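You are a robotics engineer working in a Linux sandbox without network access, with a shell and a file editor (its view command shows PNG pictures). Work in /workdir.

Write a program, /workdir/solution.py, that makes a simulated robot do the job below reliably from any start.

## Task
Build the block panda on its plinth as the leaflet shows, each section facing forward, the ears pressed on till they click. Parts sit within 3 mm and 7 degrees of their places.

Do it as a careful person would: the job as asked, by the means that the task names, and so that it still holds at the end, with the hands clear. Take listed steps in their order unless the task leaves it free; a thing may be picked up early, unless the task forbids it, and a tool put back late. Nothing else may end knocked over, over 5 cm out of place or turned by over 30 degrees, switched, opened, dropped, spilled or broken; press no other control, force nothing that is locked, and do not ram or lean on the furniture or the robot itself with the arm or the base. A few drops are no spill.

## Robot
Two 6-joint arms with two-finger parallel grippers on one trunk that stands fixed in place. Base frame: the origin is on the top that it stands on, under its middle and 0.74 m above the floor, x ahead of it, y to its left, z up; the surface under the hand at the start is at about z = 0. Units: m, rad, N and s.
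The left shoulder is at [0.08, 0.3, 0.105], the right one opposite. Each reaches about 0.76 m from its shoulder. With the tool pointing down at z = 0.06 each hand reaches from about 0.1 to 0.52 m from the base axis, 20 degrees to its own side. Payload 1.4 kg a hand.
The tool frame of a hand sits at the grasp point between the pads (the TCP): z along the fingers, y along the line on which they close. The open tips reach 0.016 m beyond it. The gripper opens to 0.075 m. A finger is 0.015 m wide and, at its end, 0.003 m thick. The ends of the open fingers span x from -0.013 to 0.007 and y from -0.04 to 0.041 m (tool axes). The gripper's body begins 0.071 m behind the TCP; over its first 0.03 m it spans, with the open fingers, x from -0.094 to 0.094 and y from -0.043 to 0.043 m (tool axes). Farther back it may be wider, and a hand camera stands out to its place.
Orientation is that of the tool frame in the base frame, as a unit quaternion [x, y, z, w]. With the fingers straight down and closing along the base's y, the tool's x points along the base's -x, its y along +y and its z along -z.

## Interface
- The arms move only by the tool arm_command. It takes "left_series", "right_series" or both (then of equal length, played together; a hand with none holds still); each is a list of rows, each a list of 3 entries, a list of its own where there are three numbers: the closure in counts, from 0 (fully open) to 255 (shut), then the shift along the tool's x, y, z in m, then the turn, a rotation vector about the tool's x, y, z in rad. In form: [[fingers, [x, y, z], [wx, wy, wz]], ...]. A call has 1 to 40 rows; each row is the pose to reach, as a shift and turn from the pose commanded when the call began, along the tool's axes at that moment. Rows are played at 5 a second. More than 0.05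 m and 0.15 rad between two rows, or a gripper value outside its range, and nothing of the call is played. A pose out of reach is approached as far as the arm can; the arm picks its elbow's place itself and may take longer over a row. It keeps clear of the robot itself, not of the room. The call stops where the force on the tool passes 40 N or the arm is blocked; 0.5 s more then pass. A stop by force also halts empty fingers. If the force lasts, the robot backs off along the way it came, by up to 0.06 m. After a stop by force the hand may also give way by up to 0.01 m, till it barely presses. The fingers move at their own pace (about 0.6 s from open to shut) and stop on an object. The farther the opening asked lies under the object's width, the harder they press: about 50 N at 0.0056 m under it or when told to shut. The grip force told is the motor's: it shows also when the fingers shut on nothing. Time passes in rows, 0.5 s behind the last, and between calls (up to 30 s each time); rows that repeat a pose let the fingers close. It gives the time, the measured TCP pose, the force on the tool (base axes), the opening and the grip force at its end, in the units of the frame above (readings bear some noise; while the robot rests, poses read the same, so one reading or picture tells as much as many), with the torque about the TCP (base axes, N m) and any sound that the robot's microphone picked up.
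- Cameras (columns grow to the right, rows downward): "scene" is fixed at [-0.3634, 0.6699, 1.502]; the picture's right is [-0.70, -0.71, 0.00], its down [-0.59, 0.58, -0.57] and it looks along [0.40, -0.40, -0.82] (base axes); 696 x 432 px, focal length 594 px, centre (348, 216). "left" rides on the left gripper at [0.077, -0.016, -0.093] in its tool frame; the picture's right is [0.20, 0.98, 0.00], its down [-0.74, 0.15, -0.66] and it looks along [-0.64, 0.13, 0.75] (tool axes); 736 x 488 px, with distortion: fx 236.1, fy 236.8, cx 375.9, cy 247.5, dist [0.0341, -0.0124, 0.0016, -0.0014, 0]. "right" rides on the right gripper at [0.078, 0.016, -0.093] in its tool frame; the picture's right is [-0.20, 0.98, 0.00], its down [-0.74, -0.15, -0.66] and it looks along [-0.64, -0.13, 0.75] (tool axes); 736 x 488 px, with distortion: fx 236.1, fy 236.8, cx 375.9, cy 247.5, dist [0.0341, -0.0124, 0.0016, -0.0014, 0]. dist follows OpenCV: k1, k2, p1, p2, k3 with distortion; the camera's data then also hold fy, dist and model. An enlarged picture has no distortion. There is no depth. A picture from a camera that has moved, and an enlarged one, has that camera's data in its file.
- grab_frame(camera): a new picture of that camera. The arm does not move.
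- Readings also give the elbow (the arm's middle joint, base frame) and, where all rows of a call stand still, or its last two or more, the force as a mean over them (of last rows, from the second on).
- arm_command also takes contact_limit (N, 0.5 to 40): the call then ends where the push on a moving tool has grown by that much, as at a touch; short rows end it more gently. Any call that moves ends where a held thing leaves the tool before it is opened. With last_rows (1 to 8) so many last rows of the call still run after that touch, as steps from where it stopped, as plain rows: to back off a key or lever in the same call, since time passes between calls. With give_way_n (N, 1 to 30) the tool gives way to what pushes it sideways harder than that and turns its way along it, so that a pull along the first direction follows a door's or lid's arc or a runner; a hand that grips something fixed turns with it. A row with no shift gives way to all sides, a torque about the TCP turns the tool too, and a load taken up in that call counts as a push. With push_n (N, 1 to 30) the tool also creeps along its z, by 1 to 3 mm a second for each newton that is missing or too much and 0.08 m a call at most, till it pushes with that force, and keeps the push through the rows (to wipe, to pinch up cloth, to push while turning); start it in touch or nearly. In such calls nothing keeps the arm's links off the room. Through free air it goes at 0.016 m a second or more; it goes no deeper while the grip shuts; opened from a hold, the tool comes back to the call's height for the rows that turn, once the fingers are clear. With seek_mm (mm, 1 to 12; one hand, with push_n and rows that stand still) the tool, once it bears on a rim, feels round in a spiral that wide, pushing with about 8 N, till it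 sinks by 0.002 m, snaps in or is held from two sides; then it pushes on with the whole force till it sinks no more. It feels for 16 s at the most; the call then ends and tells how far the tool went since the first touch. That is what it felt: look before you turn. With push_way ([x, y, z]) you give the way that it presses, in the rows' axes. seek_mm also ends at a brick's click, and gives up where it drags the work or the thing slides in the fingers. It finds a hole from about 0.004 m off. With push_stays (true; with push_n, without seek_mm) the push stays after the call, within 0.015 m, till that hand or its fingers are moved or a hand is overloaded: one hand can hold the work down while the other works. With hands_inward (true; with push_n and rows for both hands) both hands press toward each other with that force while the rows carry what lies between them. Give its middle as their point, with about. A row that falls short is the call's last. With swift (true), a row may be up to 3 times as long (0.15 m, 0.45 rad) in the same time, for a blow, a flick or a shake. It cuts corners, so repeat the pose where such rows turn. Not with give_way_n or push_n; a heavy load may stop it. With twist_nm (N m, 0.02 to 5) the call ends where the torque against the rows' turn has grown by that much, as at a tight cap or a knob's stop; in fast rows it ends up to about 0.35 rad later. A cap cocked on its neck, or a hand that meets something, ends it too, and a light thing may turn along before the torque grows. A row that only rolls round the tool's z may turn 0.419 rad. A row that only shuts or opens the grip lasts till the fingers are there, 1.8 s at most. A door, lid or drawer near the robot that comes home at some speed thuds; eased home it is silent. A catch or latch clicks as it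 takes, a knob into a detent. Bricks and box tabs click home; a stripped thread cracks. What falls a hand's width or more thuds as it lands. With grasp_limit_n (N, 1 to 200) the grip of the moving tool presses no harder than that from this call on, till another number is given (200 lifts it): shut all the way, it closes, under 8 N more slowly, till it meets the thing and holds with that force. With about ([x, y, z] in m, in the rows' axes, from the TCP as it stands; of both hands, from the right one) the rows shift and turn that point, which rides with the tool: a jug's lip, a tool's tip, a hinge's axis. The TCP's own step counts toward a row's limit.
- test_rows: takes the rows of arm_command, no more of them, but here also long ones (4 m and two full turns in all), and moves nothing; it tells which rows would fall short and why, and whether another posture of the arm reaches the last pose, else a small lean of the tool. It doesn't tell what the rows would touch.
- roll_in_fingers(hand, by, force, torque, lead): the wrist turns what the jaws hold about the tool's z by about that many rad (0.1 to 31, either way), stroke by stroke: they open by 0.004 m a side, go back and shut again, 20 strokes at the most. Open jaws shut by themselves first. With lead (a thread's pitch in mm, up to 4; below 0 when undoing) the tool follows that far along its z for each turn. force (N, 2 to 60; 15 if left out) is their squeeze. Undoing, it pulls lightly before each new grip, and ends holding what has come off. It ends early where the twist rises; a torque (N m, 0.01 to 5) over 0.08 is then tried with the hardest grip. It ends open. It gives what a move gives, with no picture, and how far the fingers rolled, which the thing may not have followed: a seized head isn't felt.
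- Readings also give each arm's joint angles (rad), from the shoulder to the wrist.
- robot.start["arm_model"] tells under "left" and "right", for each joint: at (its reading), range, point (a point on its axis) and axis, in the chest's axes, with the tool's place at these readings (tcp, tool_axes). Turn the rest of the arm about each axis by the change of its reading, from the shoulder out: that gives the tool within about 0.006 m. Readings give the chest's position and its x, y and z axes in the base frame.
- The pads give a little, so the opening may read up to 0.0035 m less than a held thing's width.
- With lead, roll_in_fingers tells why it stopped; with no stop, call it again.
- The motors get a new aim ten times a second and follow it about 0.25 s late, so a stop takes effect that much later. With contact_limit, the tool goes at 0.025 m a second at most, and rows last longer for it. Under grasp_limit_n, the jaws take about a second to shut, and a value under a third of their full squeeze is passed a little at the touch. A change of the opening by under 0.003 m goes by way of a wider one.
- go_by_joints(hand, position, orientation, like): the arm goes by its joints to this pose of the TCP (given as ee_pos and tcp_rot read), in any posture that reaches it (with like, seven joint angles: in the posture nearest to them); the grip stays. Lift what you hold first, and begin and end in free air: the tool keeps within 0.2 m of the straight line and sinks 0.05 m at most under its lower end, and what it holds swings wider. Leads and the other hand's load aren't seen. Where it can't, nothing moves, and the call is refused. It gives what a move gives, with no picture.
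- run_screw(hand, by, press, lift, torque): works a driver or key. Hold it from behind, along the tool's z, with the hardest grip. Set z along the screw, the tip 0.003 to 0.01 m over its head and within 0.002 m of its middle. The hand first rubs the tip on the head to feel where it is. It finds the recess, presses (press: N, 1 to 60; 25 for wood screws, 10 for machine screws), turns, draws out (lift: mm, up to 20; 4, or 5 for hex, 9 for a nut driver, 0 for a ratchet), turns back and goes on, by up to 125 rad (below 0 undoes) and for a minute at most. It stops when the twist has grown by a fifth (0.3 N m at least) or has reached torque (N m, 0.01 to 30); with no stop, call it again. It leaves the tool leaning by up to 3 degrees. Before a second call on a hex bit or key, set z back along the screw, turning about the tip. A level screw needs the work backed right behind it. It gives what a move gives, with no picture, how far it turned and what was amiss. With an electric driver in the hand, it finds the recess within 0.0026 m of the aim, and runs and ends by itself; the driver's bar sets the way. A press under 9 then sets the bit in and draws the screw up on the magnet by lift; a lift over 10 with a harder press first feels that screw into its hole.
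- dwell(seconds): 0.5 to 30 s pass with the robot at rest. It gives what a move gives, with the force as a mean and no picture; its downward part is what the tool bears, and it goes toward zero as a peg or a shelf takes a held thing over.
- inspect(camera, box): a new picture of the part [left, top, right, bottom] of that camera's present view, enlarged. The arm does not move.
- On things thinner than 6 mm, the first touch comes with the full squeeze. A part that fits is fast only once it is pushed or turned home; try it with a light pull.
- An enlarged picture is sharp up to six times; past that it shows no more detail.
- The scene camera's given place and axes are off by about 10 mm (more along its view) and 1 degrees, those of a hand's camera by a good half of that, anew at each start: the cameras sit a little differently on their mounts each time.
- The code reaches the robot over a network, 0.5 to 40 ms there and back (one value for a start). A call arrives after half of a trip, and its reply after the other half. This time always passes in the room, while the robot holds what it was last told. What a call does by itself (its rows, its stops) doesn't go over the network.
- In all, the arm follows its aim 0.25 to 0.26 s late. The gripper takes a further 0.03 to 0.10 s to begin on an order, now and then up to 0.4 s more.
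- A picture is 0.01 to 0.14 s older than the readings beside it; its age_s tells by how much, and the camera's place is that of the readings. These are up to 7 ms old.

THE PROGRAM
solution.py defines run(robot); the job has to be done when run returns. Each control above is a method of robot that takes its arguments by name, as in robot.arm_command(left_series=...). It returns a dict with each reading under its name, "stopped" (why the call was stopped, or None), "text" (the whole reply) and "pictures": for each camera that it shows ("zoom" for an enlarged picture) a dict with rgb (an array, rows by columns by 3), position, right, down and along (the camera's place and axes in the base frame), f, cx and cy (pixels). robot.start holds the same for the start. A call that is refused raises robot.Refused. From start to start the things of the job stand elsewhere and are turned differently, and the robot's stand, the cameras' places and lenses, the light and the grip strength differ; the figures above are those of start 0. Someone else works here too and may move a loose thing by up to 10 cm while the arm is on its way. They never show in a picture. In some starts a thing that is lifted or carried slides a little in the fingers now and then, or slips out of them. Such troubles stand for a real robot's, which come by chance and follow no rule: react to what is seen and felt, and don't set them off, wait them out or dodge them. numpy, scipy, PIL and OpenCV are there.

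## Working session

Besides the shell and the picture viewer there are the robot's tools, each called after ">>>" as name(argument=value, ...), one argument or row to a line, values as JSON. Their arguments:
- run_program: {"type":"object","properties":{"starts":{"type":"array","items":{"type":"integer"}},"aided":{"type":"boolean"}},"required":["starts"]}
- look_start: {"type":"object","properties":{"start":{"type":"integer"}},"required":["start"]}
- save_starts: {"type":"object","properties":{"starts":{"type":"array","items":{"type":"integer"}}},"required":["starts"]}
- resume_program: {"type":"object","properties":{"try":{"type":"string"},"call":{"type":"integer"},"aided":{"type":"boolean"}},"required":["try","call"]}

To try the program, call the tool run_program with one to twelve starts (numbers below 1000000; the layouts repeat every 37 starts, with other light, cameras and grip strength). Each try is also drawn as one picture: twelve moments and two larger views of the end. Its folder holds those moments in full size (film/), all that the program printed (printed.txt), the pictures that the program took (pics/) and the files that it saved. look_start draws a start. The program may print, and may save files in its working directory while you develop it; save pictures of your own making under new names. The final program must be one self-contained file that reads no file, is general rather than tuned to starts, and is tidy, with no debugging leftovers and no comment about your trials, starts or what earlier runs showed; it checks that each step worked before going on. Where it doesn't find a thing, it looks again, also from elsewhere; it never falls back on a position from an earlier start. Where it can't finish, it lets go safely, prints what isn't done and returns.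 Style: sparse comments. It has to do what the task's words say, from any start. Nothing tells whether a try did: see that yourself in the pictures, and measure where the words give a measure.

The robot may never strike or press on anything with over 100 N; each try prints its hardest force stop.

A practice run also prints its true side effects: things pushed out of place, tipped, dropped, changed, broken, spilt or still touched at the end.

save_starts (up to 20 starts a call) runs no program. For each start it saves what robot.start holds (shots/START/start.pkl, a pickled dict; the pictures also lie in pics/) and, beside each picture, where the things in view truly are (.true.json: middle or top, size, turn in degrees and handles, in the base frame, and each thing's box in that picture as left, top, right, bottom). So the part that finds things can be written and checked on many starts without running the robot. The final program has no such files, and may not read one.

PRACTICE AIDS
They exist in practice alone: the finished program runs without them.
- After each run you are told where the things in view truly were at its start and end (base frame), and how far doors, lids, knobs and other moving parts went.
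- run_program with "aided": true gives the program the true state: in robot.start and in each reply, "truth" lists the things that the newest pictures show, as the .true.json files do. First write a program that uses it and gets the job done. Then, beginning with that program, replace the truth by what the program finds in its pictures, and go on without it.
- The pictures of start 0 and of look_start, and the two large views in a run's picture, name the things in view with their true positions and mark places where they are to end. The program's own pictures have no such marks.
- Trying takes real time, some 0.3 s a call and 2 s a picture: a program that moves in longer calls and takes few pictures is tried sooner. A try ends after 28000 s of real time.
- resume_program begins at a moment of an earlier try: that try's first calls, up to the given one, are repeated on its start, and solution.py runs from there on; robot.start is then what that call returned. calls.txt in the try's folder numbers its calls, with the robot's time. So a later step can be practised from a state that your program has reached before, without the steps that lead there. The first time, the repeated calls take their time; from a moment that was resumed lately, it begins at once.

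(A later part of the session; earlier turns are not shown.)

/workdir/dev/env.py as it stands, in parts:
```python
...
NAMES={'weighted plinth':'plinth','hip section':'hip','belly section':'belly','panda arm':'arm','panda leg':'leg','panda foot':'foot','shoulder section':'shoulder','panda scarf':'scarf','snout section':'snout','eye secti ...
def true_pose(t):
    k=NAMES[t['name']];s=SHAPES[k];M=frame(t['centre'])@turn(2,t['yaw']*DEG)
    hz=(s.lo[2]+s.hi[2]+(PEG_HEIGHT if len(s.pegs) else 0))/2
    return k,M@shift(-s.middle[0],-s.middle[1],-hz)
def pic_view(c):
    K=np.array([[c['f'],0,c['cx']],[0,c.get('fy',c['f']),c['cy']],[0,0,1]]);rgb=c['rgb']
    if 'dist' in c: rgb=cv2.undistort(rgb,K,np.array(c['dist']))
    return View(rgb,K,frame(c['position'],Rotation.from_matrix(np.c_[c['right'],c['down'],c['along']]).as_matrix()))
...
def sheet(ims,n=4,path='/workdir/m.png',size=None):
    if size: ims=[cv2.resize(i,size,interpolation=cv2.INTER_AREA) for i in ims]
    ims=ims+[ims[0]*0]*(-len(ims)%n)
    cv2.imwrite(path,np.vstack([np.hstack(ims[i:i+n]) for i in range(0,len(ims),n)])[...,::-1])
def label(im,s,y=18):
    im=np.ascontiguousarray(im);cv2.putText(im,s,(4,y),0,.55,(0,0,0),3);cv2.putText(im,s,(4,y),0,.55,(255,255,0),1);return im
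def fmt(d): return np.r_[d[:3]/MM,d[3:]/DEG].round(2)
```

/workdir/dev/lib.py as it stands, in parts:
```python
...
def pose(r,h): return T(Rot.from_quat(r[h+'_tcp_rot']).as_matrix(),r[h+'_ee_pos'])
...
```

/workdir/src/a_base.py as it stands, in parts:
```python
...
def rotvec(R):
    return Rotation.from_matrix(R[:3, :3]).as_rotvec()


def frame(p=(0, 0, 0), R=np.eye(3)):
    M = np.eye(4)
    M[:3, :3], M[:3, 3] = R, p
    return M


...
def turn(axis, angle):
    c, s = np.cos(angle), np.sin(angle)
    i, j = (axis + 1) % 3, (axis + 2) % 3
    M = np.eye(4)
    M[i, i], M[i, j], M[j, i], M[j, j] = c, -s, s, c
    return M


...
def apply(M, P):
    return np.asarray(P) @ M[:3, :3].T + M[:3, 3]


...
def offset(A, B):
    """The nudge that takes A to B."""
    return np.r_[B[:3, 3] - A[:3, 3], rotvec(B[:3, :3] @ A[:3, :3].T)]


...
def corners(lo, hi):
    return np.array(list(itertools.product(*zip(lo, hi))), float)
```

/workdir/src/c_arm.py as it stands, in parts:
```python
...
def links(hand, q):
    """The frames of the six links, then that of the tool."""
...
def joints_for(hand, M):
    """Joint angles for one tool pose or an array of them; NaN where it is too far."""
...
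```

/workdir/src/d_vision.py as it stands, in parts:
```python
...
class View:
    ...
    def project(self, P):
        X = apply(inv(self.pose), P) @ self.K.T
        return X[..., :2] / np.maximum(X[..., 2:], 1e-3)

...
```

View /workdir/m.png

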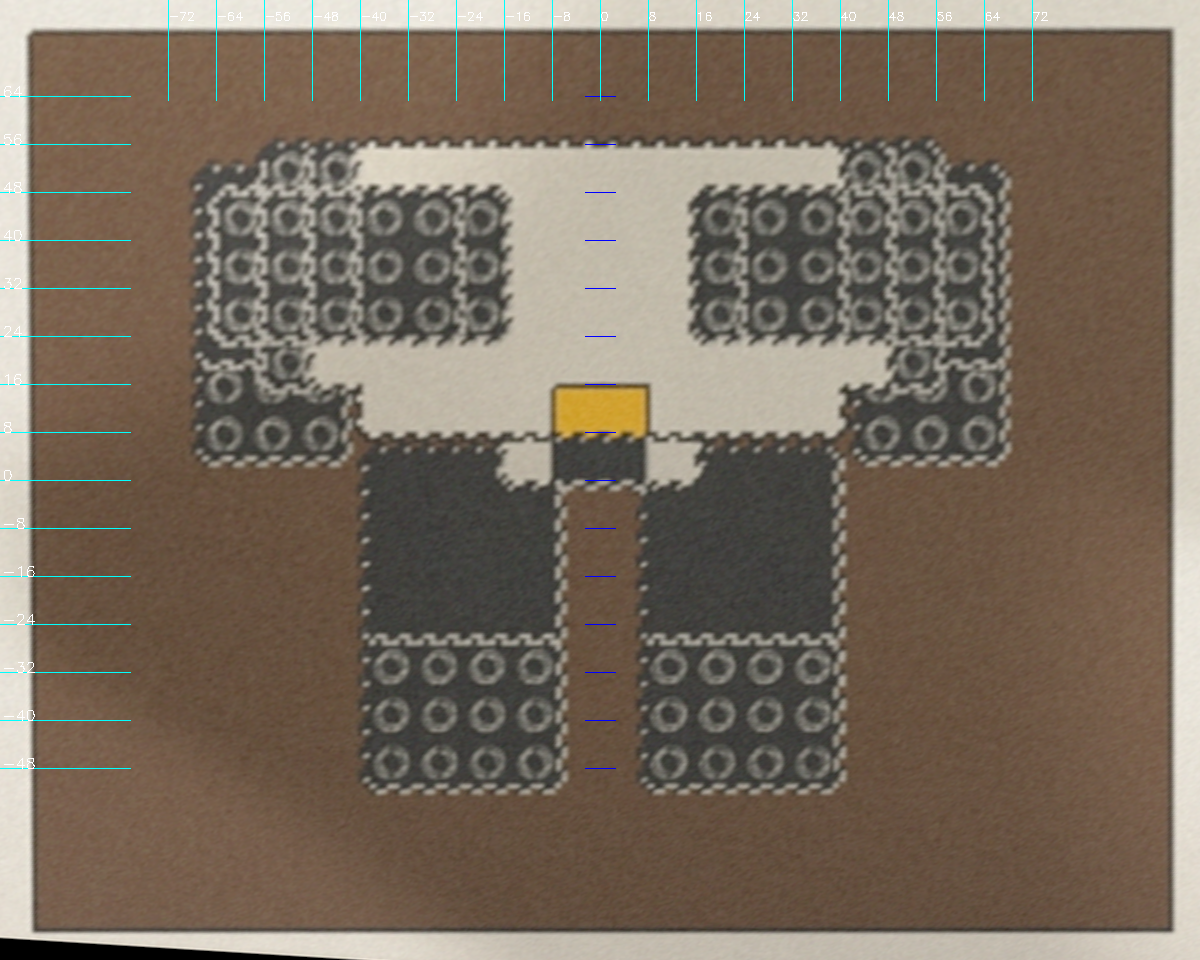

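```bash
cd /workdir; cat > dev/x1.py <<'E'
def tool(p,yaw=0,tilt=0,side=0): return frame(p)@turn(2,yaw*DEG)@turn(1,-tilt*DEG)@turn(0,side*DEG)@DOWN
def tcp(r,h): return frame(r[h+'_ee_pos'],Rotation.from_quat(r[h+'_tcp_rot']).as_matrix())
def go(robot,h,M):
    q=joints_for(h,M)
    assert (q>JOINT_LOW).all() and (q<JOINT_HIGH).all(),q
    return robot.go_by_joints(hand=h,position=M[:3,3].tolist(),orientation=Rotation.from_matrix(M[:3,:3]).as_quat().tolist(),like=np.insert(q,2,0).tolist())
def rel(robot,h,A,B,g,n=1,hold=0,**k):
    D=inv(A)@B;w=rotvec(D)
    return robot.arm_command(**{h+'_series':[[g,(D[:3,3]*min(1,i/n)).tolist(),(w*min(1,i/n)).tolist()] for i in range(1,n+1+hold)]},**k)
E
cat > solution.py <<'E'
exec(open('/workdir/dev/env.py').read());exec(open('/workdir/dev/x1.py').read())
def run(robot):
    out=[]
    go(robot,'right',tool([.3,-.3,.25],20,50))
    rr=go(robot,'right',tool([.30,-.06,.30],62,85))
    for M,gs in [(tool([.3,.14,.15],0,0),(0,255)),(tool([.3,.14,.15],-90,0),(0,140)),(tool([.3,.14,.15],45,0),(0,)),(tool([.3,.10,.17],-90,60),(0,255))]:
        r=go(robot,'left',M)
        for g in gs:
            r=rel(robot,'left',M,M,g,1,4)
            v=pic_view(robot.grab_frame(camera='right')['pictures']['right'])
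            P=apply(M,corners([-.1,-.05,-.2],[.1,.05,.02]));uv=v.project(P);lo=np.maximum(uv.min(0),0);hi=np.minimum(uv.max(0),v.size)
            z=robot.inspect(camera='right',box=[*map(int,lo),*map(int,hi)])['pictures']['zoom']
            own=robot.inspect(camera='left',box=[176,130,576,400])['pictures']['zoom']
            out.append(dict(M=tcp(r,'left'),gap=r['left_finger_gap'],z=z,own=own,full=v.rgb))
    pickle.dump(out,open('g.pkl','wb'))
    go(robot,'right',tool([.3,-.3,.25],20,50))
    h='left';M=tool([.33,.1,.12],-60,20);r=go(robot,h,M);print('go',fmt(offset(M,tcp(r,h))),r['time'])
    for d in [(0,0,0),(0,0,-1),(0,0,-1),(0,0,-2),(0,0,-10),(0,0,10),(1,0,0),(1,0,0),(-1,0,0),(-1,0,0),(-1,0,0),(0,1,0),(0,1,0),(0,-1,0),(0,-1,0),(0,-1,0),(0,0,-10),(0,0,-10),(0,0,30)]:
        A=tcp(r,h);r=rel(robot,h,A,frame(np.array(d)*MM)@A,0,2,1);print(d,fmt(offset(A,tcp(r,h))),r[h+'_ft_force'],round(r['time'],1))
    for d in [(0,0,-1),(1,0,0),(-1,0,0),(0,1,0),(0,-1,0),(0,0,-10),(0,0,10)]:
        A=tcp(r,h);r=go(robot,h,frame(np.array(d)*MM)@A);print('go',d,fmt(offset(A,tcp(r,h))),r[h+'_ft_force'],round(r['time'],1))
    print(r['text'])
E
python - <<'E'
exec(open('/workdir/dev/env.py').read());exec(open('/workdir/dev/x1.py').read())
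for h,M in [('right',tool([.3,-.3,.25],20,50)),('right',tool([.30,-.06,.30],62,85)),('left',tool([.3,.14,.15],0,0)),('left',tool([.3,.14,.15],-90,0)),('left',tool([.3,.14,.15],45,0)),('left',tool([.3,.10,.17],-90,60))]:
    q=joints_for(h,M);print(q,(q>JOINT_LOW).all() and (q<JOINT_HIGH).all(),fmt(offset(M,links(h,q)[-1])))
E
python -c "
import json,glob
for f in glob.glob('/workdir/shots/1/*scene*.true.json')+glob.glob('/workdir/shots/1/pics/*scene*.true.json'):
    d=json.load(open(f)); print(f,str(d)[:600])"
```

```text
[-0.2282 -0.5809  1.9085  1.0293  1.1395 -0.3965] True [ 0.  0.  0.  0.  0. -0.]
[ 0.5332 -0.6099  2.2437  0.0392  1.0242 -0.0533] True [-0.  0. -0. -0. -0.  0.]
[0.5131 0.2106 1.4926 1.4384 1.5708 0.5131] True [-0.  0. -0. -0. -0.  0.]
[ 0.7045  0.1674  1.5443  1.4299  1.5708 -0.8663] True [ 0.  0.  0.  0.  0. -0.]
[0.4438 0.11   1.61   1.4215 1.5708 1.2292] True [ 0. -0. -0. -0.  0. -0.]
[ 0.3125 -0.2078  2.0463  0.8138  0.6022 -0.9971] True [ 0. -0. -0. -0.  0. -0.]
/workdir/shots/1/pics/000_scene.true.json {'time_s': 0.0, 'things': [{'name': 'weighted plinth', 'centre': [0.396, -0.127, 0.023], 'size': [0.19, 0.15, 0.025], 'yaw': 9.0, 'tilt': 1, 'foot_top_z': [0.009, 0.036], 'box': [302, 131, 411, 219]}, {'name': 'hip section', 'centre': [0.312, 0.35, 0.017], 'size': [0.08, 0.04, 0.033], 'yaw': -146.0, 'tilt': 0, 'foot_top_z': [0.0, 0.033], 'box': [189, 347, 237, 378]}, {'name': 'belly section', 'centre': [0.44, -0.27, 0.029], 'size': [0.08, 0.048, 0.039], 'yaw': -90.0, 'tilt': 0, 'foot_top_z': [0.009, 0.048], 'box': [366, 107, 398, 140]}, {'name': 'panda arm', 'centre': [0.354, 0.074, 0.036], 's
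```

>>> run_program(
  starts=[1],
)

```text
start 1: the program ran to its end; ended at 49 s after 62 calls; force stops 0; side effects: none; picture: runs/007_start1/film.png
truly, at the start (base frame, m): weighted plinth middle [0.396, -0.127, 0.023], turned 9.0 degrees; hip section middle [0.312, 0.35, 0.017], turned -146.0 degrees; belly section middle [0.44, -0.27, 0.029], turned -90.0 degrees; panda arm middle [0.354, 0.074, 0.036], turned 101.0 degrees; panda leg middle [0.228, -0.03, 0.023], turned -10.0 degrees; panda foot middle [0.084, 0.092, 0.012], turned 13.0 degrees; panda arm middle [0.244, -0.451, 0.036], turned -46.0 degrees; panda leg middle [0.237, -0.116, 0.023], turned -28.0 degrees; panda foot middle [0.288, -0.246, 0.021], turned 150.0 degrees; shoulder section middle [0.395, 0.225, 0.026], turned 87.0 degrees; panda scarf middle [0.125, -0.195, 0.014], turned 63.0 degrees; snout section middle [0.471, 0.047, 0.026], turned -89.0 degrees; eye section middle [0.433, -0.384, 0.026], turned -100.0 degrees; head top middle [0.251, -0.359, 0.023], turned 112.0 degrees; panda ear middle [0.149, 0.023, 0.012], turned 155.0 degrees; panda ear middle [0.164, -0.088, 0.012], turned 141.0 degrees
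truly, at the end (base frame, m): weighted plinth middle [0.396, -0.127, 0.023], turned 9.0 degrees; hip section middle [0.312, 0.35, 0.017], turned -146.0 degrees; belly section middle [0.44, -0.27, 0.029], turned -90.0 degrees; panda arm middle [0.354, 0.074, 0.036], turned 101.0 degrees; panda leg middle [0.228, -0.03, 0.023], turned -10.0 degrees; panda foot middle [0.084, 0.092, 0.012], turned 13.0 degrees; panda arm middle [0.244, -0.451, 0.036], turned -46.0 degrees; panda leg middle [0.237, -0.116, 0.023], turned -28.0 degrees; panda foot middle [0.288, -0.246, 0.021], turned 150.0 degrees; shoulder section middle [0.395, 0.225, 0.026], turned 87.0 degrees; panda scarf middle [0.125, -0.195, 0.014], turned 63.0 degrees; snout section middle [0.471, 0.047, 0.026], turned -89.0 degrees; eye section middle [0.433, -0.384, 0.026], turned -100.0 degrees; head top middle [0.251, -0.359, 0.023], turned 112.0 degrees; panda ear middle [0.149, 0.023, 0.012], turned 155.0 degrees; panda ear middle [0.164, -0.088, 0.012], turned 141.0 degrees
.01] [0.4, -0.7, -0.3] 24.2
(0, 0, -1) [-0.4   0.1  -1.1   0.02  0.25 -0.04] [0.5, -0.4, 1.2] 25.3
(0, 0, -1) [0. 0. 0. 0. 0. 0.] [1.5, -0.2, 1.0] 26.4
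(0, 0, -2) [ 0.1   0.2  -1.7   0.04 -0.15  0.03] [0.1, -0.8, 0.2] 27.6
(0, 0, -10) [ 0.2   0.2  -9.8  -0.06 -0.1   0.01] [0.1, -1.0, 0.7] 28.7
(0, 0, 10) [-0.1  -0.7   8.8  -0.15 -0.04 -0.01] [0.4, -0.6, -0.4] 29.8
(1, 0, 0) [ 1.    0.8  -0.1   0.15  0.04  0.01] [-0.9, 0.9, -0.6] 30.9
(1, 0, 0) [ 1.8  -0.7   0.6  -0.06 -0.1   0.01] [-2.1, 0.6, 0.1] 32.0
(-1, 0, 0) [-0.5 -0.1 -0.1  0.   0.   0. ] [1.4, -1.8, -0.1] 33.1
(-1, 0, 0) [-1.1   0.2  -0.2   0.06  0.1  -0.01] [1.7, -1.0, 1.1] 34.2
(-1, 0, 0) [-2.   0.1  0.   0.   0.   0. ] [1.0, -0.8, -0.1] 35.4
(0, 1, 0) [-0.3  1.1 -0.1  0.   0.   0. ] [2.0, -0.5, 0.9] 36.5
(0, 1, 0) [ 0.4  0.9 -0.2  0.   0.   0. ] [1.8, -0.7, 0.9] 37.6
(0, -1, 0) [-0.5  -0.3  -0.2   0.07  0.09 -0.11] [1.1, -0.9, 1.4] 38.7
(0, -1, 0) [ 0.2  -1.3   1.   -0.17 -0.03  0.09] [-0.2, 0.1, 0.7] 39.8
(0, -1, 0) [-0.1  -1.2  -0.7   0.1  -0.06  0.02] [-2.2, 2.3, -1.5] 40.9
(0, 0, -10) [ 0.1   0.2  -8.5  -0.1   0.06 -0.02] [0.4, 0.2, 1.4] 42.0
(0, 0, -10) [  0.2   -0.3  -11.1    0.06   0.1   -0.01] [-0.5, -0.2, 0.7] 43.1
(0, 0, 30) [-0.1 -0.1 28.7  0.   0.   0. ] [0.1, 0.0, -1.3] 44.3
go (0, 0, -1) [-0.1 -0.1 -0.6  0.   0.   0. ] [1.3, -0.5, 0.6] 45.0
go (1, 0, 0) [ 0.4 -0.4  0.1  0.   0.   0. ] [-1.5, 1.2, -1.5] 45.7
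go (-1, 0, 0) [-0.5  -0.4  -0.1  -0.15 -0.07 -0.16] [2.3, -0.3, 0.9] 46.4
go (0, 1, 0) [-0.2   0.8   0.    0.15  0.07  0.16] [-0.1, 0.3, -0.3] 47.1
go (0, -1, 0) [ 0.4  -0.5   0.2  -0.15 -0.04 -0.01] [-1.9, 0.8, -0.7] 47.8
go (0, 0, -10) [-0.5  0.2 -8.8  0.   0.   0. ] [0.3, -0.2, 1.5] 48.6
go (0, 0, 10) [ 0.4  -0.3   9.    0.04 -0.15  0.03] [-0.9, 0.4, -2.4] 49.3
time: 49.3
left_ee_pos: [0.3288, 0.0983, 0.1247]
left_tcp_rot: [0.494, 0.852, -0.087, 0.152]
left_ft_force: [-0.9, 0.4, -2.4]
left_ft_torque: [0.0, -0.05, -0.02]
left_finger_gap: 0.0749
left_finger_force: 0.2
left_joint angles: [0.625, 0.098, 0.0, 1.719, 1.002, 1.429, -0.403]
left_elbow: [0.0969, 0.273, 0.3681]
right_ee_pos: [0.3003, -0.3003, 0.2497]
right_tcp_rot: [-0.157, 0.892, 0.072, 0.417]
right_ft_force: [0.9, 0.9, 0.1]
right_ft_torque: [0.0, -0.01, -0.02]
right_finger_gap: 0.0749
right_finger_force: 0.0
right_joint angles: [-0.225, -0.583, 0.0, 1.913, 1.023, 1.145, -0.393]
right_elbow: [-0.062, -0.2719, 0.325]
chest position: [0.0001, 0.0001, 0.105]
chest axes: [[1.0, 0.0, 0.0], [0.0, 1.0, 0.0], [0.0, 0.0, 1.0]]
```

```bash
cd /workdir; cat > dev/t7.py <<'E'
exec(open('/workdir/dev/env.py').read())
G=pickle.load(open('runs/007_start1/g.pkl','rb'))
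g=lambda a:((a/255.)**.55*255).astype(np.uint8)
sheet([label(g(o['z']['rgb'][::-1,::-1]),str(o['gap'])) for o in G[:6]],2)
sheet([label(g(o['own']['rgb']),str(o['gap'])) for o in (G[0],G[1],G[3],G[5])],2,'m1.png')
E
python dev/t7.py
```

```text
(no output)
```

View /workdir/m.png

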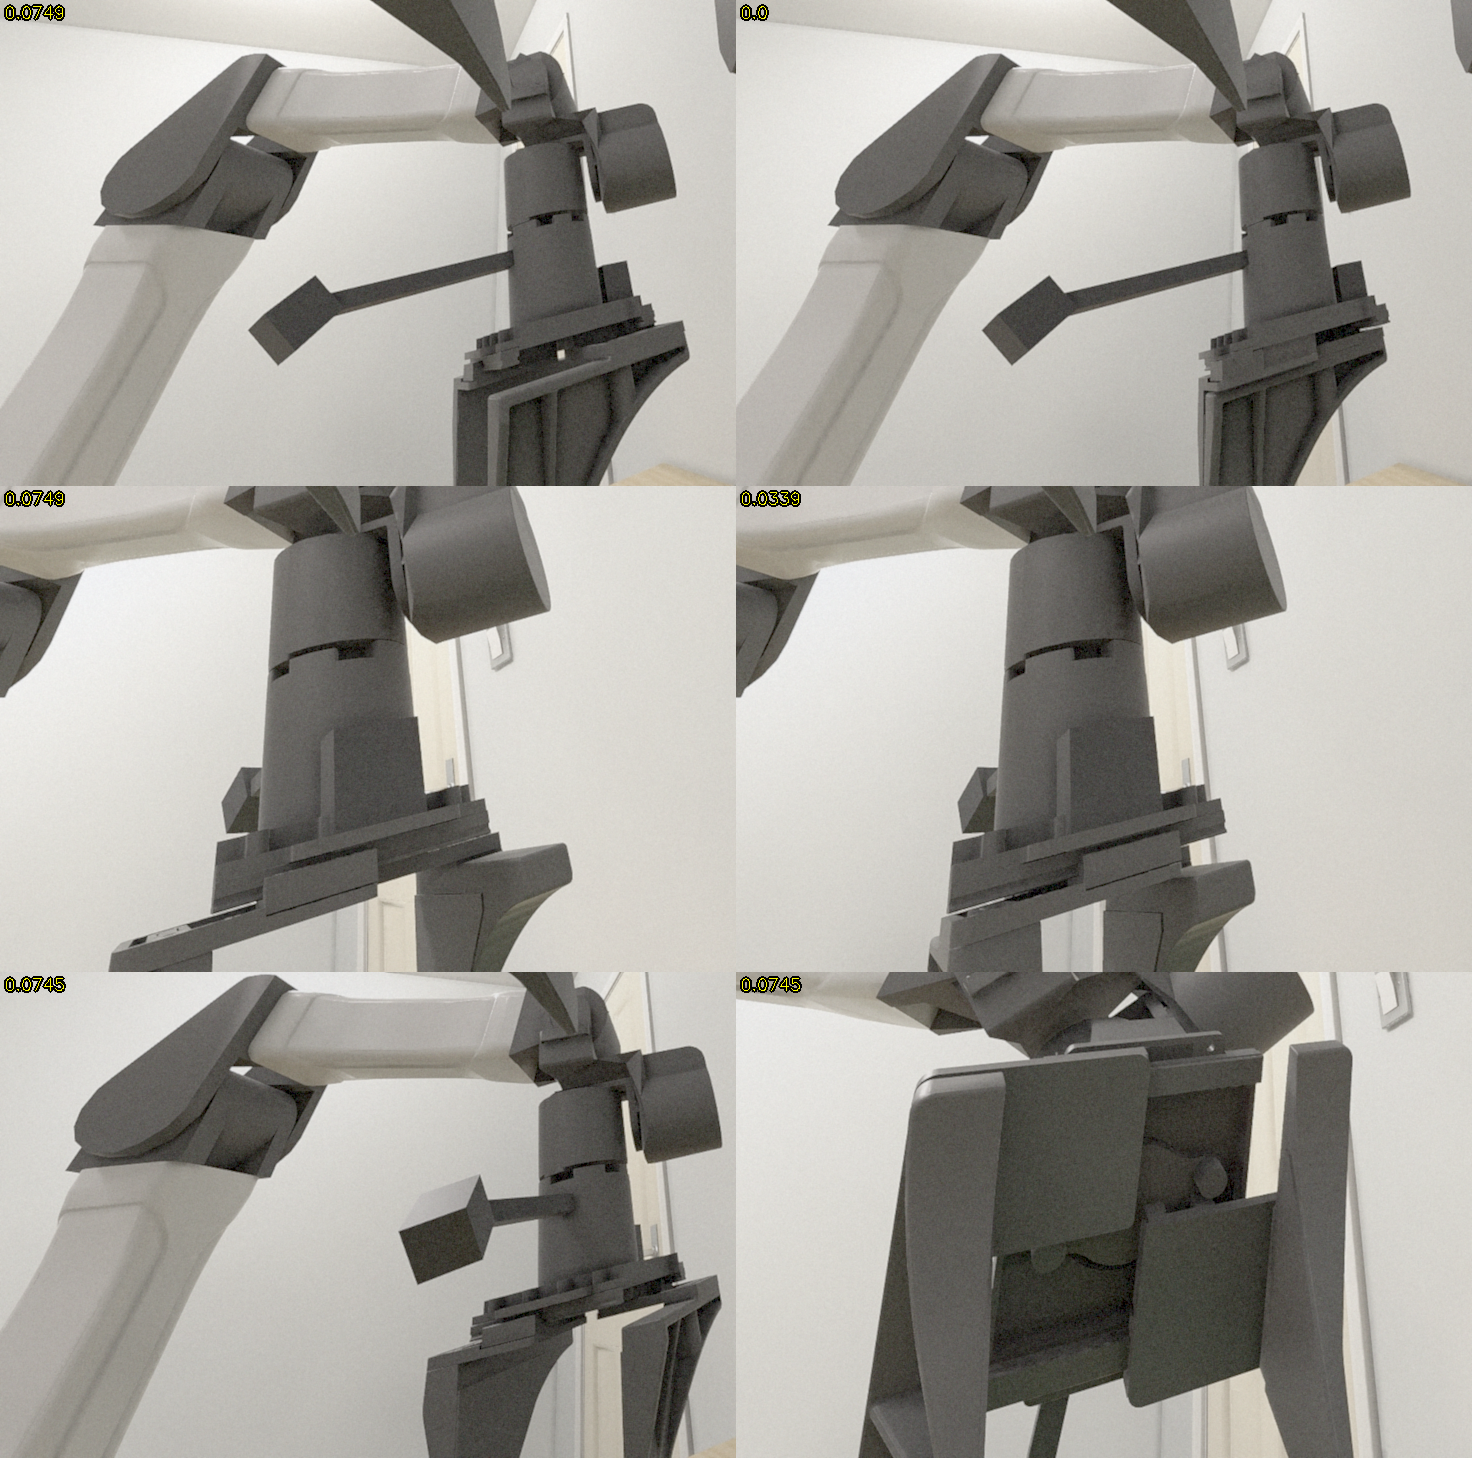

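View /workdir/m1.png

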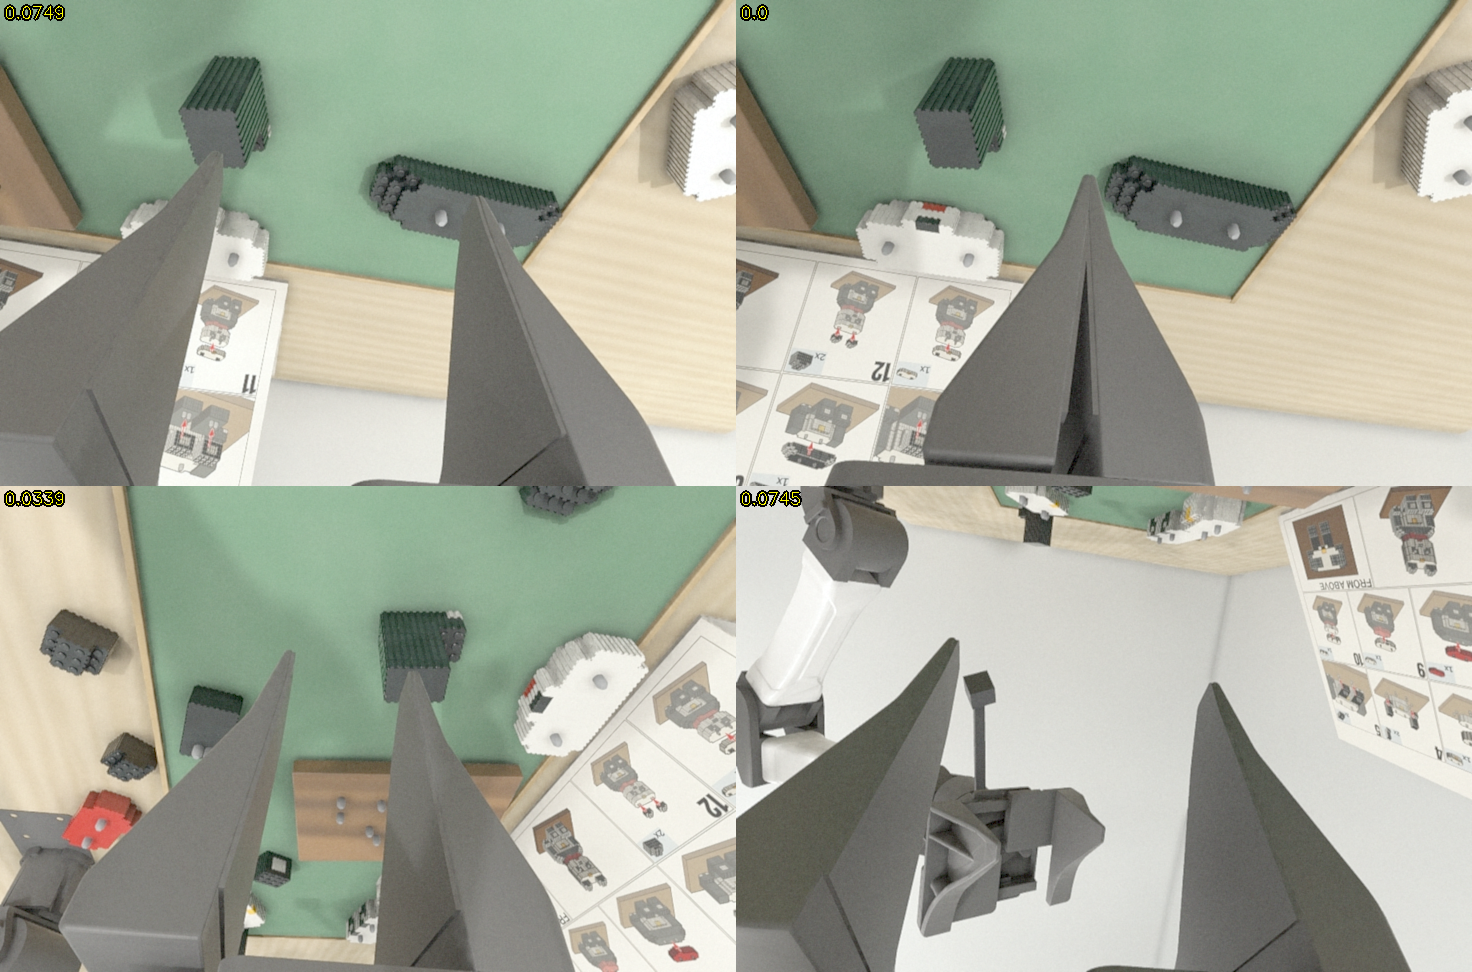

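```bash
cd /workdir; cat > solution.py <<'E'
exec(open('/workdir/dev/env.py').read());exec(open('/workdir/dev/x1.py').read())
def run(robot):
    out=[]
    go(robot,'right',tool([.3,-.3,.25],20,50))
    rr=go(robot,'right',tool([.31,-.05,.20],80,68))
    for M,gs in [(tool([.3,.17,.13],0,0),(0,255)),(tool([.3,.17,.13],-90,0),(0,255)),(tool([.3,.17,.13],45,0),(0,)),(tool([.3,.17,.13],-45,0),(0,))]:
        r=go(robot,'left',M)
        for g in gs:
            r=rel(robot,'left',M,M,g,1,4)
            v=pic_view(robot.grab_frame(camera='right')['pictures']['right'])
            P=apply(M,corners([-.1,-.05,-.1],[.1,.05,.02]));uv=v.project(P);lo=np.maximum(uv.min(0),0);hi=np.minimum(uv.max(0),v.size)
            z=robot.inspect(camera='right',box=[*map(int,lo),*map(int,hi)])['pictures']['zoom']
            out.append(dict(M=tcp(r,'left'),gap=r['left_finger_gap'],z=z,full=v.rgb))
    pickle.dump(out,open('g.pkl','wb'))
E
python - <<'E'
exec(open('/workdir/dev/env.py').read());exec(open('/workdir/dev/x1.py').read())
for h,M in [('right',tool([.31,-.05,.20],80,68))]+[('left',tool([.3,.17,.13],y,0)) for y in (0,-90,45,-45)]:
    q=joints_for(h,M);print(q,(q>JOINT_LOW).all() and (q<JOINT_HIGH).all())
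E
```

```text
[ 0.4669 -0.3069  2.1665  0.3051  0.7334 -0.4649] True
[0.4293 0.1526 1.641  1.3479 1.5708 0.4293] True
[ 0.6273  0.0918  1.7096  1.3402  1.5708 -0.9435] True
[0.3498 0.062  1.7418 1.3378 1.5708 1.1351] True
[ 0.5362  0.1643  1.6274  1.3499  1.5708 -0.2492] True
```

>>> run_program(
  starts=[1],
)

```text
start 1: the program ran to its end; ended at 18 s after 24 calls; force stops 0; side effects: none; picture: runs/008_start1/film.png
truly, at the start (base frame, m): weighted plinth middle [0.396, -0.127, 0.023], turned 9.0 degrees; hip section middle [0.312, 0.35, 0.017], turned -146.0 degrees; belly section middle [0.44, -0.27, 0.029], turned -90.0 degrees; panda arm middle [0.354, 0.074, 0.036], turned 101.0 degrees; panda leg middle [0.228, -0.03, 0.023], turned -10.0 degrees; panda foot middle [0.084, 0.092, 0.012], turned 13.0 degrees; panda arm middle [0.244, -0.451, 0.036], turned -46.0 degrees; panda leg middle [0.237, -0.116, 0.023], turned -28.0 degrees; panda foot middle [0.288, -0.246, 0.021], turned 150.0 degrees; shoulder section middle [0.395, 0.225, 0.026], turned 87.0 degrees; panda scarf middle [0.125, -0.195, 0.014], turned 63.0 degrees; snout section middle [0.471, 0.047, 0.026], turned -89.0 degrees; eye section middle [0.433, -0.384, 0.026], turned -100.0 degrees; head top middle [0.251, -0.359, 0.023], turned 112.0 degrees; panda ear middle [0.149, 0.023, 0.012], turned 155.0 degrees; panda ear middle [0.164, -0.088, 0.012], turned 141.0 degrees
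truly, at the end (base frame, m): weighted plinth middle [0.396, -0.127, 0.023], turned 9.0 degrees; hip section middle [0.312, 0.35, 0.017], turned -146.0 degrees; belly section middle [0.44, -0.27, 0.029], turned -90.0 degrees; panda arm middle [0.354, 0.074, 0.036], turned 101.0 degrees; panda leg middle [0.228, -0.03, 0.023], turned -10.0 degrees; panda foot middle [0.084, 0.092, 0.012], turned 13.0 degrees; panda arm middle [0.244, -0.451, 0.036], turned -46.0 degrees; panda leg middle [0.237, -0.116, 0.023], turned -28.0 degrees; panda foot middle [0.288, -0.246, 0.021], turned 150.0 degrees; shoulder section middle [0.395, 0.225, 0.026], turned 87.0 degrees; panda scarf middle [0.125, -0.195, 0.014], turned 63.0 degrees; snout section middle [0.471, 0.047, 0.026], turned -89.0 degrees; head top middle [0.251, -0.359, 0.023], turned 112.0 degrees; panda ear middle [0.149, 0.023, 0.012], turned 155.0 degrees; panda ear middle [0.164, -0.088, 0.012], turned 141.0 degrees; green project board middle [0.345, -0.095, 0.007], turned -90.0 degrees
```

```bash
cd /workdir; cat > dev/t7.py <<'E'
exec(open('/workdir/dev/env.py').read())
G=pickle.load(open('runs/008_start1/g.pkl','rb'))
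g=lambda a:((a/255.)**.55*255).astype(np.uint8)
sheet([label(g(o['z']['rgb'][::-1,::-1]),str(o['gap'])) for o in G[:6]],2)
E
python dev/t7.py
```

```text
(no output)
```

View /workdir/m.png

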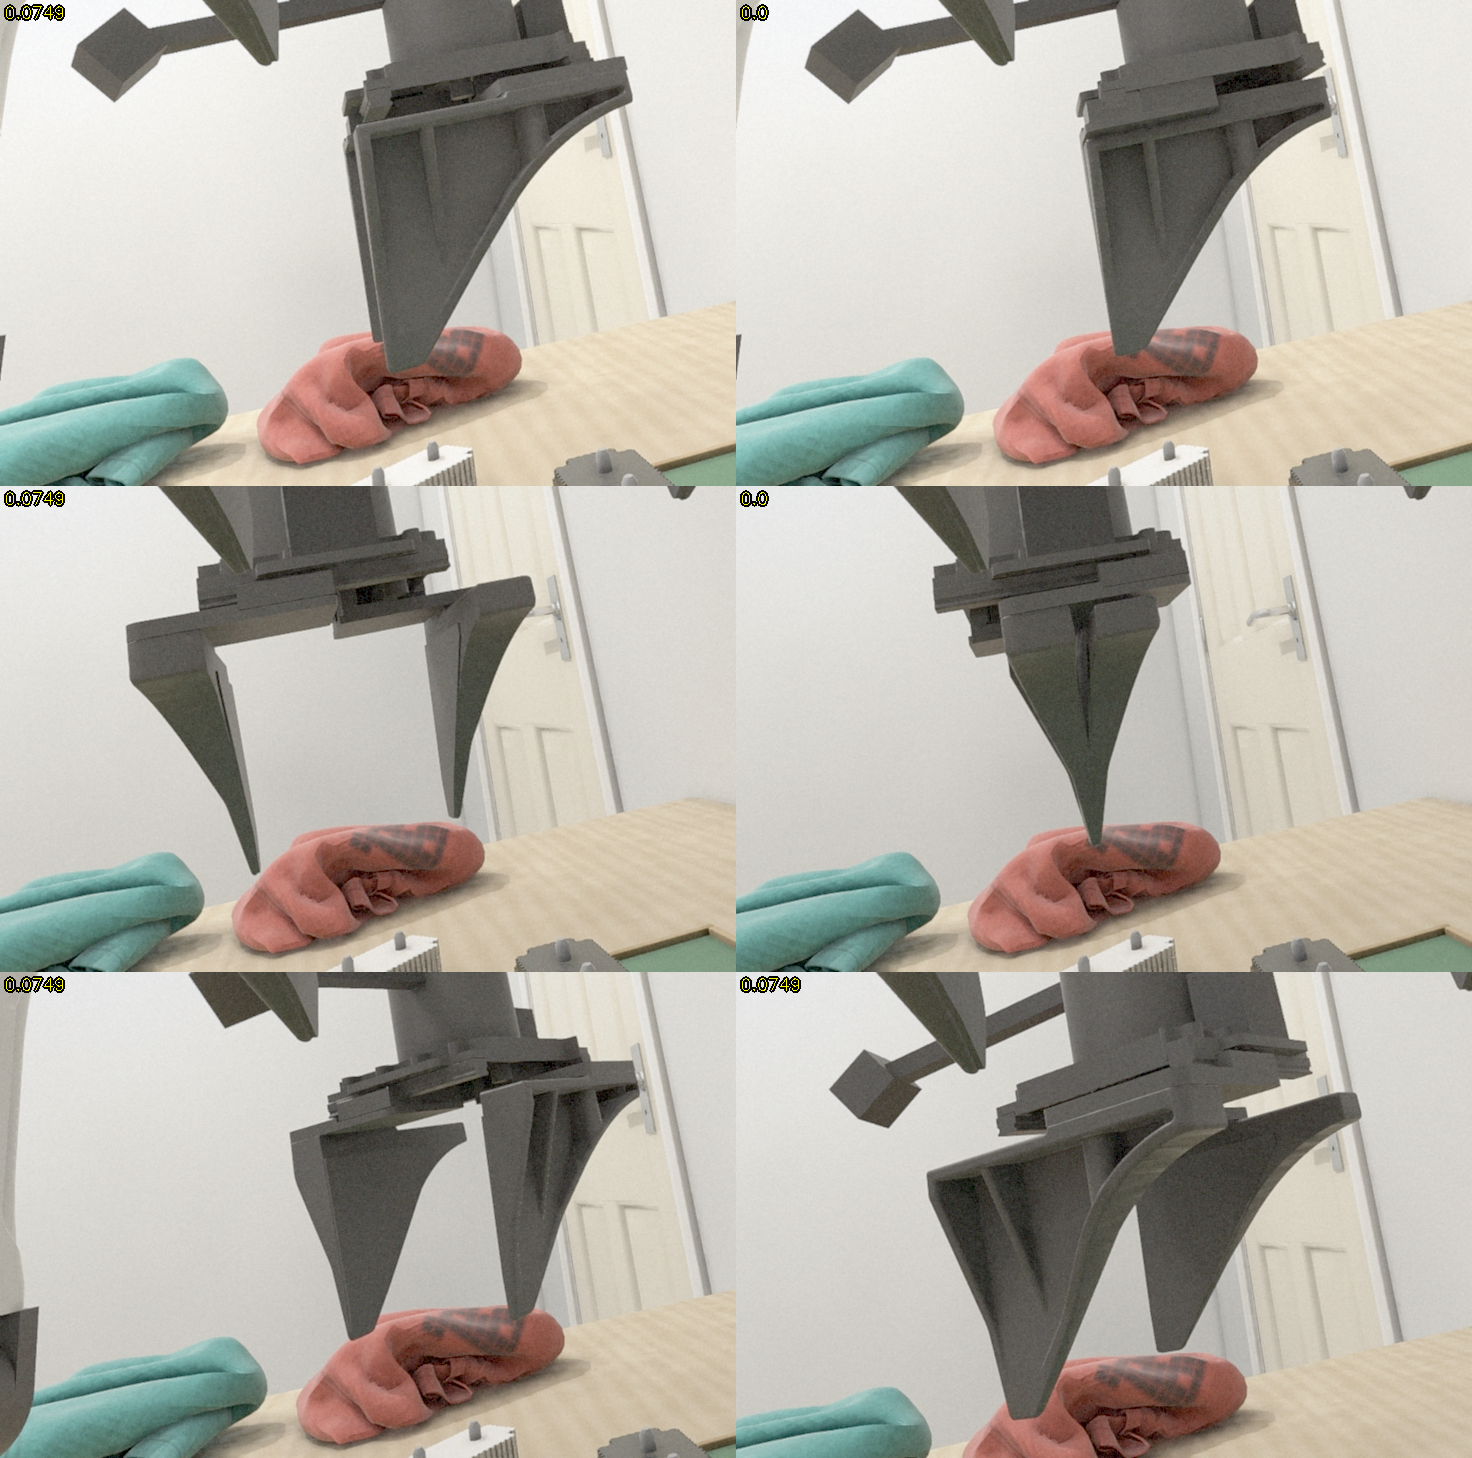

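```bash
cd /workdir; cat > dev/t7.py <<'E'
exec(open('/workdir/dev/env.py').read())
G=pickle.load(open('runs/008_start1/g.pkl','rb'))
g=lambda a:((a/255.)**.5*255).astype(np.uint8)
S=3.6
def rect(o,ax,off=0):
    v=pic_view(o['z']);u,w=np.meshgrid(np.arange(-110,110,1/S),np.arange(-125,35,1/S))
    P=np.zeros(u.shape+(3,));P[...,ax]=u*MM;P[...,2]=w*MM;P[...,1-ax]=off*MM
    im=g(cv2.remap(v.rgb,v.project(apply(o['M'],P)).astype(np.float32),None,cv2.INTER_CUBIC)).copy()
    ov=im.copy()
    for a in range(-110,110,10): cv2.line(ov,(int((a+110)*S),0),(int((a+110)*S),999),(255,0,0) if a%50==0 else (0,255,255));cv2.putText(im,str(a),(int((a+110)*S)-8,12),0,.35,(0,0,255))
    for a in range(-120,35,10): cv2.line(ov,(0,int((a+125)*S)),(999,int((a+125)*S)),(255,0,0) if a%50==0 else (0,255,255));cv2.putText(im,str(a),(0,int((a+125)*S)),0,.35,(0,0,255))
    print(apply(inv(o['M']),v.pose[:3,3]))
    return cv2.addWeighted(im,.7,ov,.3,0)
sheet([rect(G[1],0),rect(G[3],1,-5),rect(G[0],0,-37.5),rect(G[2],1,-5)],2)
E
python dev/t7.py
```

```text
[ 0.0266 -0.3312 -0.034 ]
[-0.3317 -0.0266 -0.0345]
[ 0.0261 -0.3312 -0.0318]
[-0.3313 -0.0259 -0.0345]
```

View /workdir/m.png

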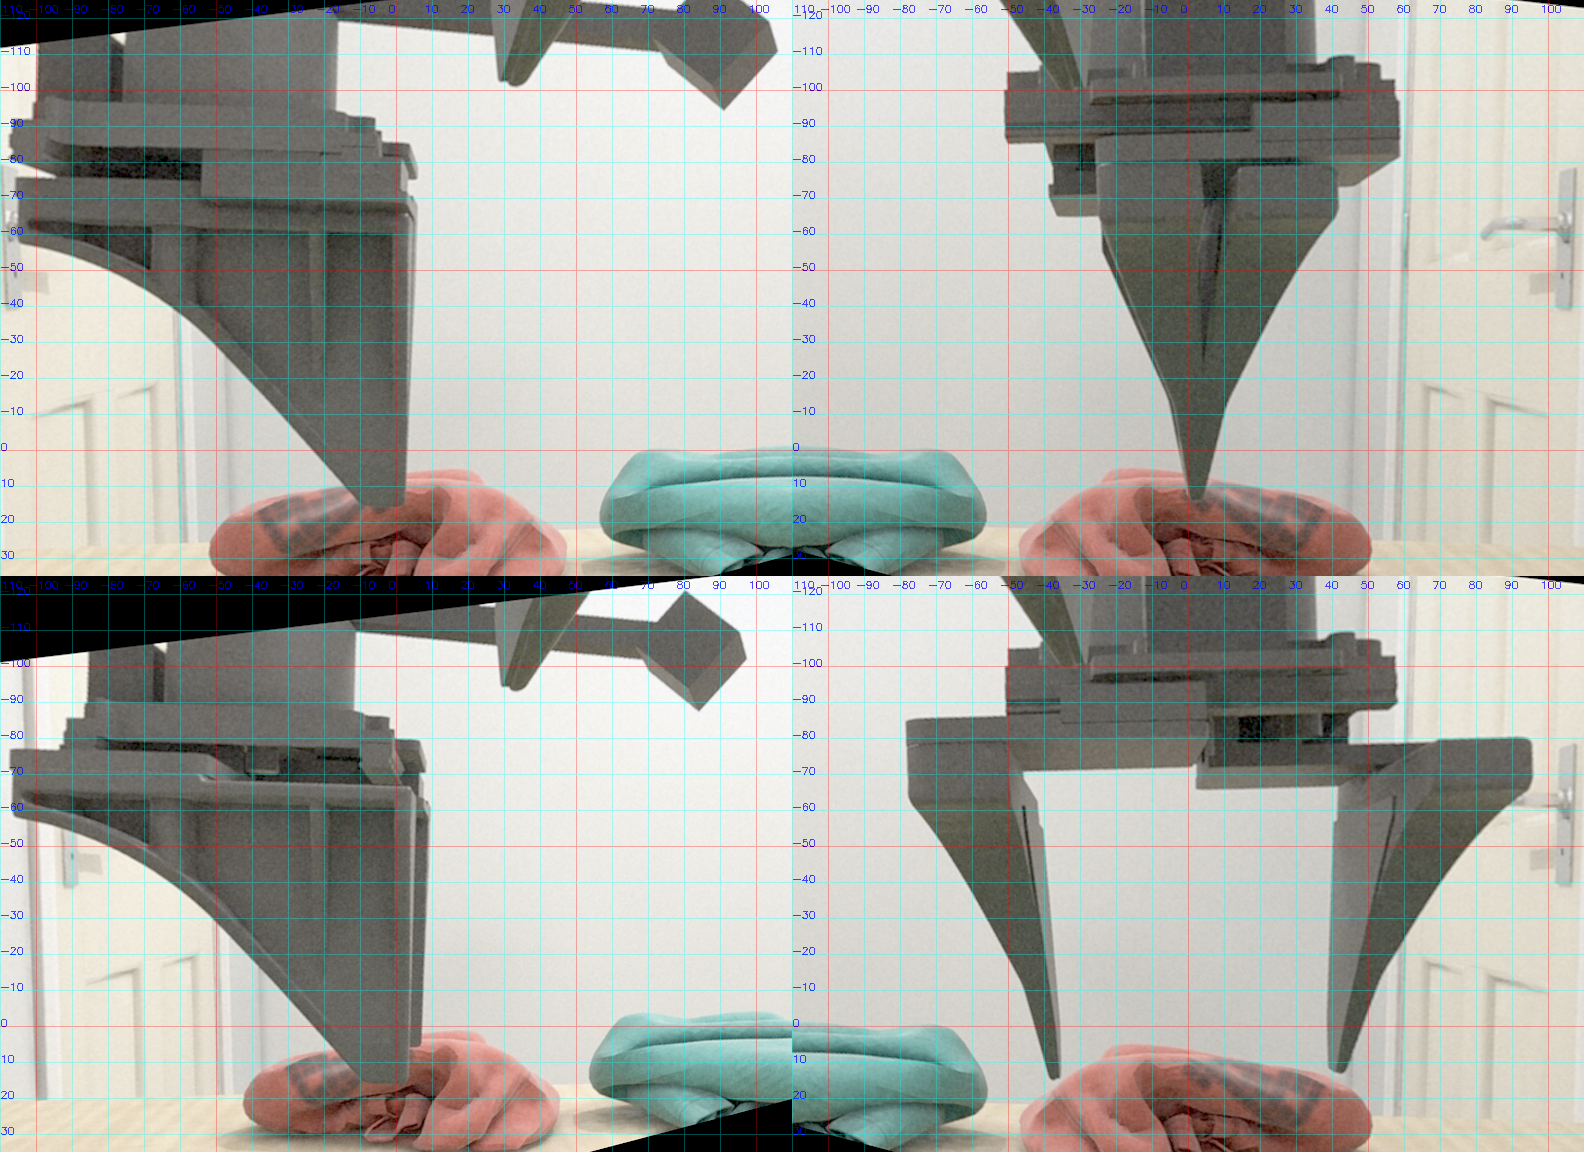

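```bash
cd /workdir; cat > dev/lay.py <<'E'
def layout(st):
    L={}
    for f in sorted(glob.glob(f'/workdir/shots/{st}/pics/*.true.json')):
        for t in json.load(open(f))['things']: L[(t['name'],tuple(t['centre'][:2]))]=t
    return list(L.values())
E
cat > dev/t8.py <<'E'
exec(open('/workdir/dev/env.py').read());exec(open('/workdir/dev/lay.py').read())
S=700;im=np.full((int(.9*S),int(1.6*S),3),255,np.uint8)
px=lambda P:np.c_[(.8-P[:,1])*S,(.75-P[:,0])*S].astype(np.int32)
names=set()
for st in range(20):
    L=layout(st);B=[true_pose(t) for t in L if t['name'] in NAMES];names|={t['name'] for t in L}
    Q=[apply(M,corners(SHAPES[k].lo,SHAPES[k].hi)[[0,2,6,4]]) for k,M in B]
    for (k,M),q in zip(B,Q): cv2.polylines(im,[px(q)],True,(200,100,0) if k=='plinth' else (255,0,0) if k=='head' else (0,0,0))
    gaps=[]
    for i,a in enumerate(Q):
        gaps.append(min(min(-cv2.pointPolygonTest(np.float32(b[:,:2]*1000),tuple(map(float,p[:2]*1000)),True) for u,b in ((a,c),(c,a)) for p in u) for j,c in enumerate(Q) if j!=i))
    p=[t for t in L if 'plinth' in t['name']][0];b=[t for t in L if 'board' in t['name']]
    print(st,len(B),p['centre'],p['yaw'],b[0]['centre'][:2] if b else None,np.sort(gaps).round()[:8:2])
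for s in (1,-1): cv2.circle(im,tuple(px(np.array([[.06,.3*s]]))[0]),35,(0,0,255),2)
for v in np.arange(-.7,.8,.1): cv2.putText(im,'%.1f'%v,(int((.8-v)*S),12),0,.4,(0,0,255));cv2.putText(im,'%.1f'%v,(0,int((.75-v)*S)),0,.4,(0,0,255))
print(names-set(NAMES));sheet([im],1)
E
python dev/t8.py
```

```text
0 16 [0.354, 0.019, 0.022] 14.0 None [19. 24. 26. 30.]
1 16 [0.396, -0.127, 0.023] 9.0 None [15. 23. 24. 27.]
2 16 [0.384, -0.021, 0.022] -88.0 None [26. 27. 28. 46.]
3 15 [0.397, 0.202, 0.022] -3.0 [0.345, 0.205] [17. 18. 23. 24.]
4 16 [0.365, -0.045, 0.022] -90.0 None [21. 22. 24. 26.]
5 15 [0.365, -0.095, 0.022] -90.0 [0.345, -0.095] [13. 13. 14. 23.]
6 15 [0.402, 0.01, 0.022] -98.0 [0.345, 0.005] [13. 17. 24. 30.]
7 16 [0.32, 0.226, 0.022] 87.0 None [18. 27. 30. 33.]
8 15 [0.365, -0.045, 0.022] -90.0 [0.345, -0.045] [14. 15. 18. 20.]
9 16 [0.381, -0.024, 0.022] -89.0 None [22. 26. 34. 42.]
10 16 [0.365, 0.205, 0.022] -90.0 None [23. 23. 23. 25.]
11 16 [0.361, 0.061, 0.022] -85.0 None [14. 21. 31. 31.]
12 16 [0.323, 0.138, 0.022] -90.0 None [19. 21. 26. 30.]
13 15 [0.312, 0.224, 0.022] -1.0 [0.295, 0.255] [17. 17. 25. 29.]
14 15 [0.365, 0.005, 0.022] -90.0 [0.345, 0.005] [21. 27. 31. 39.]
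15 15 [0.386, -0.007, 0.022] 165.0 [0.345, -0.095] [16. 20. 23. 32.]
16 15 [0.365, 0.205, 0.022] -90.0 [0.345, 0.205] [16. 17. 18. 19.]
17 16 [0.362, -0.034, 0.022] 86.0 None [17. 20. 24. 29.]
18 16 [0.365, 0.105, 0.022] -90.0 None [13. 16. 27. 33.]
19 16 [0.365, -0.095, 0.022] -90.0 None [12. 12. 17. 18.]
{'green project board'}
```

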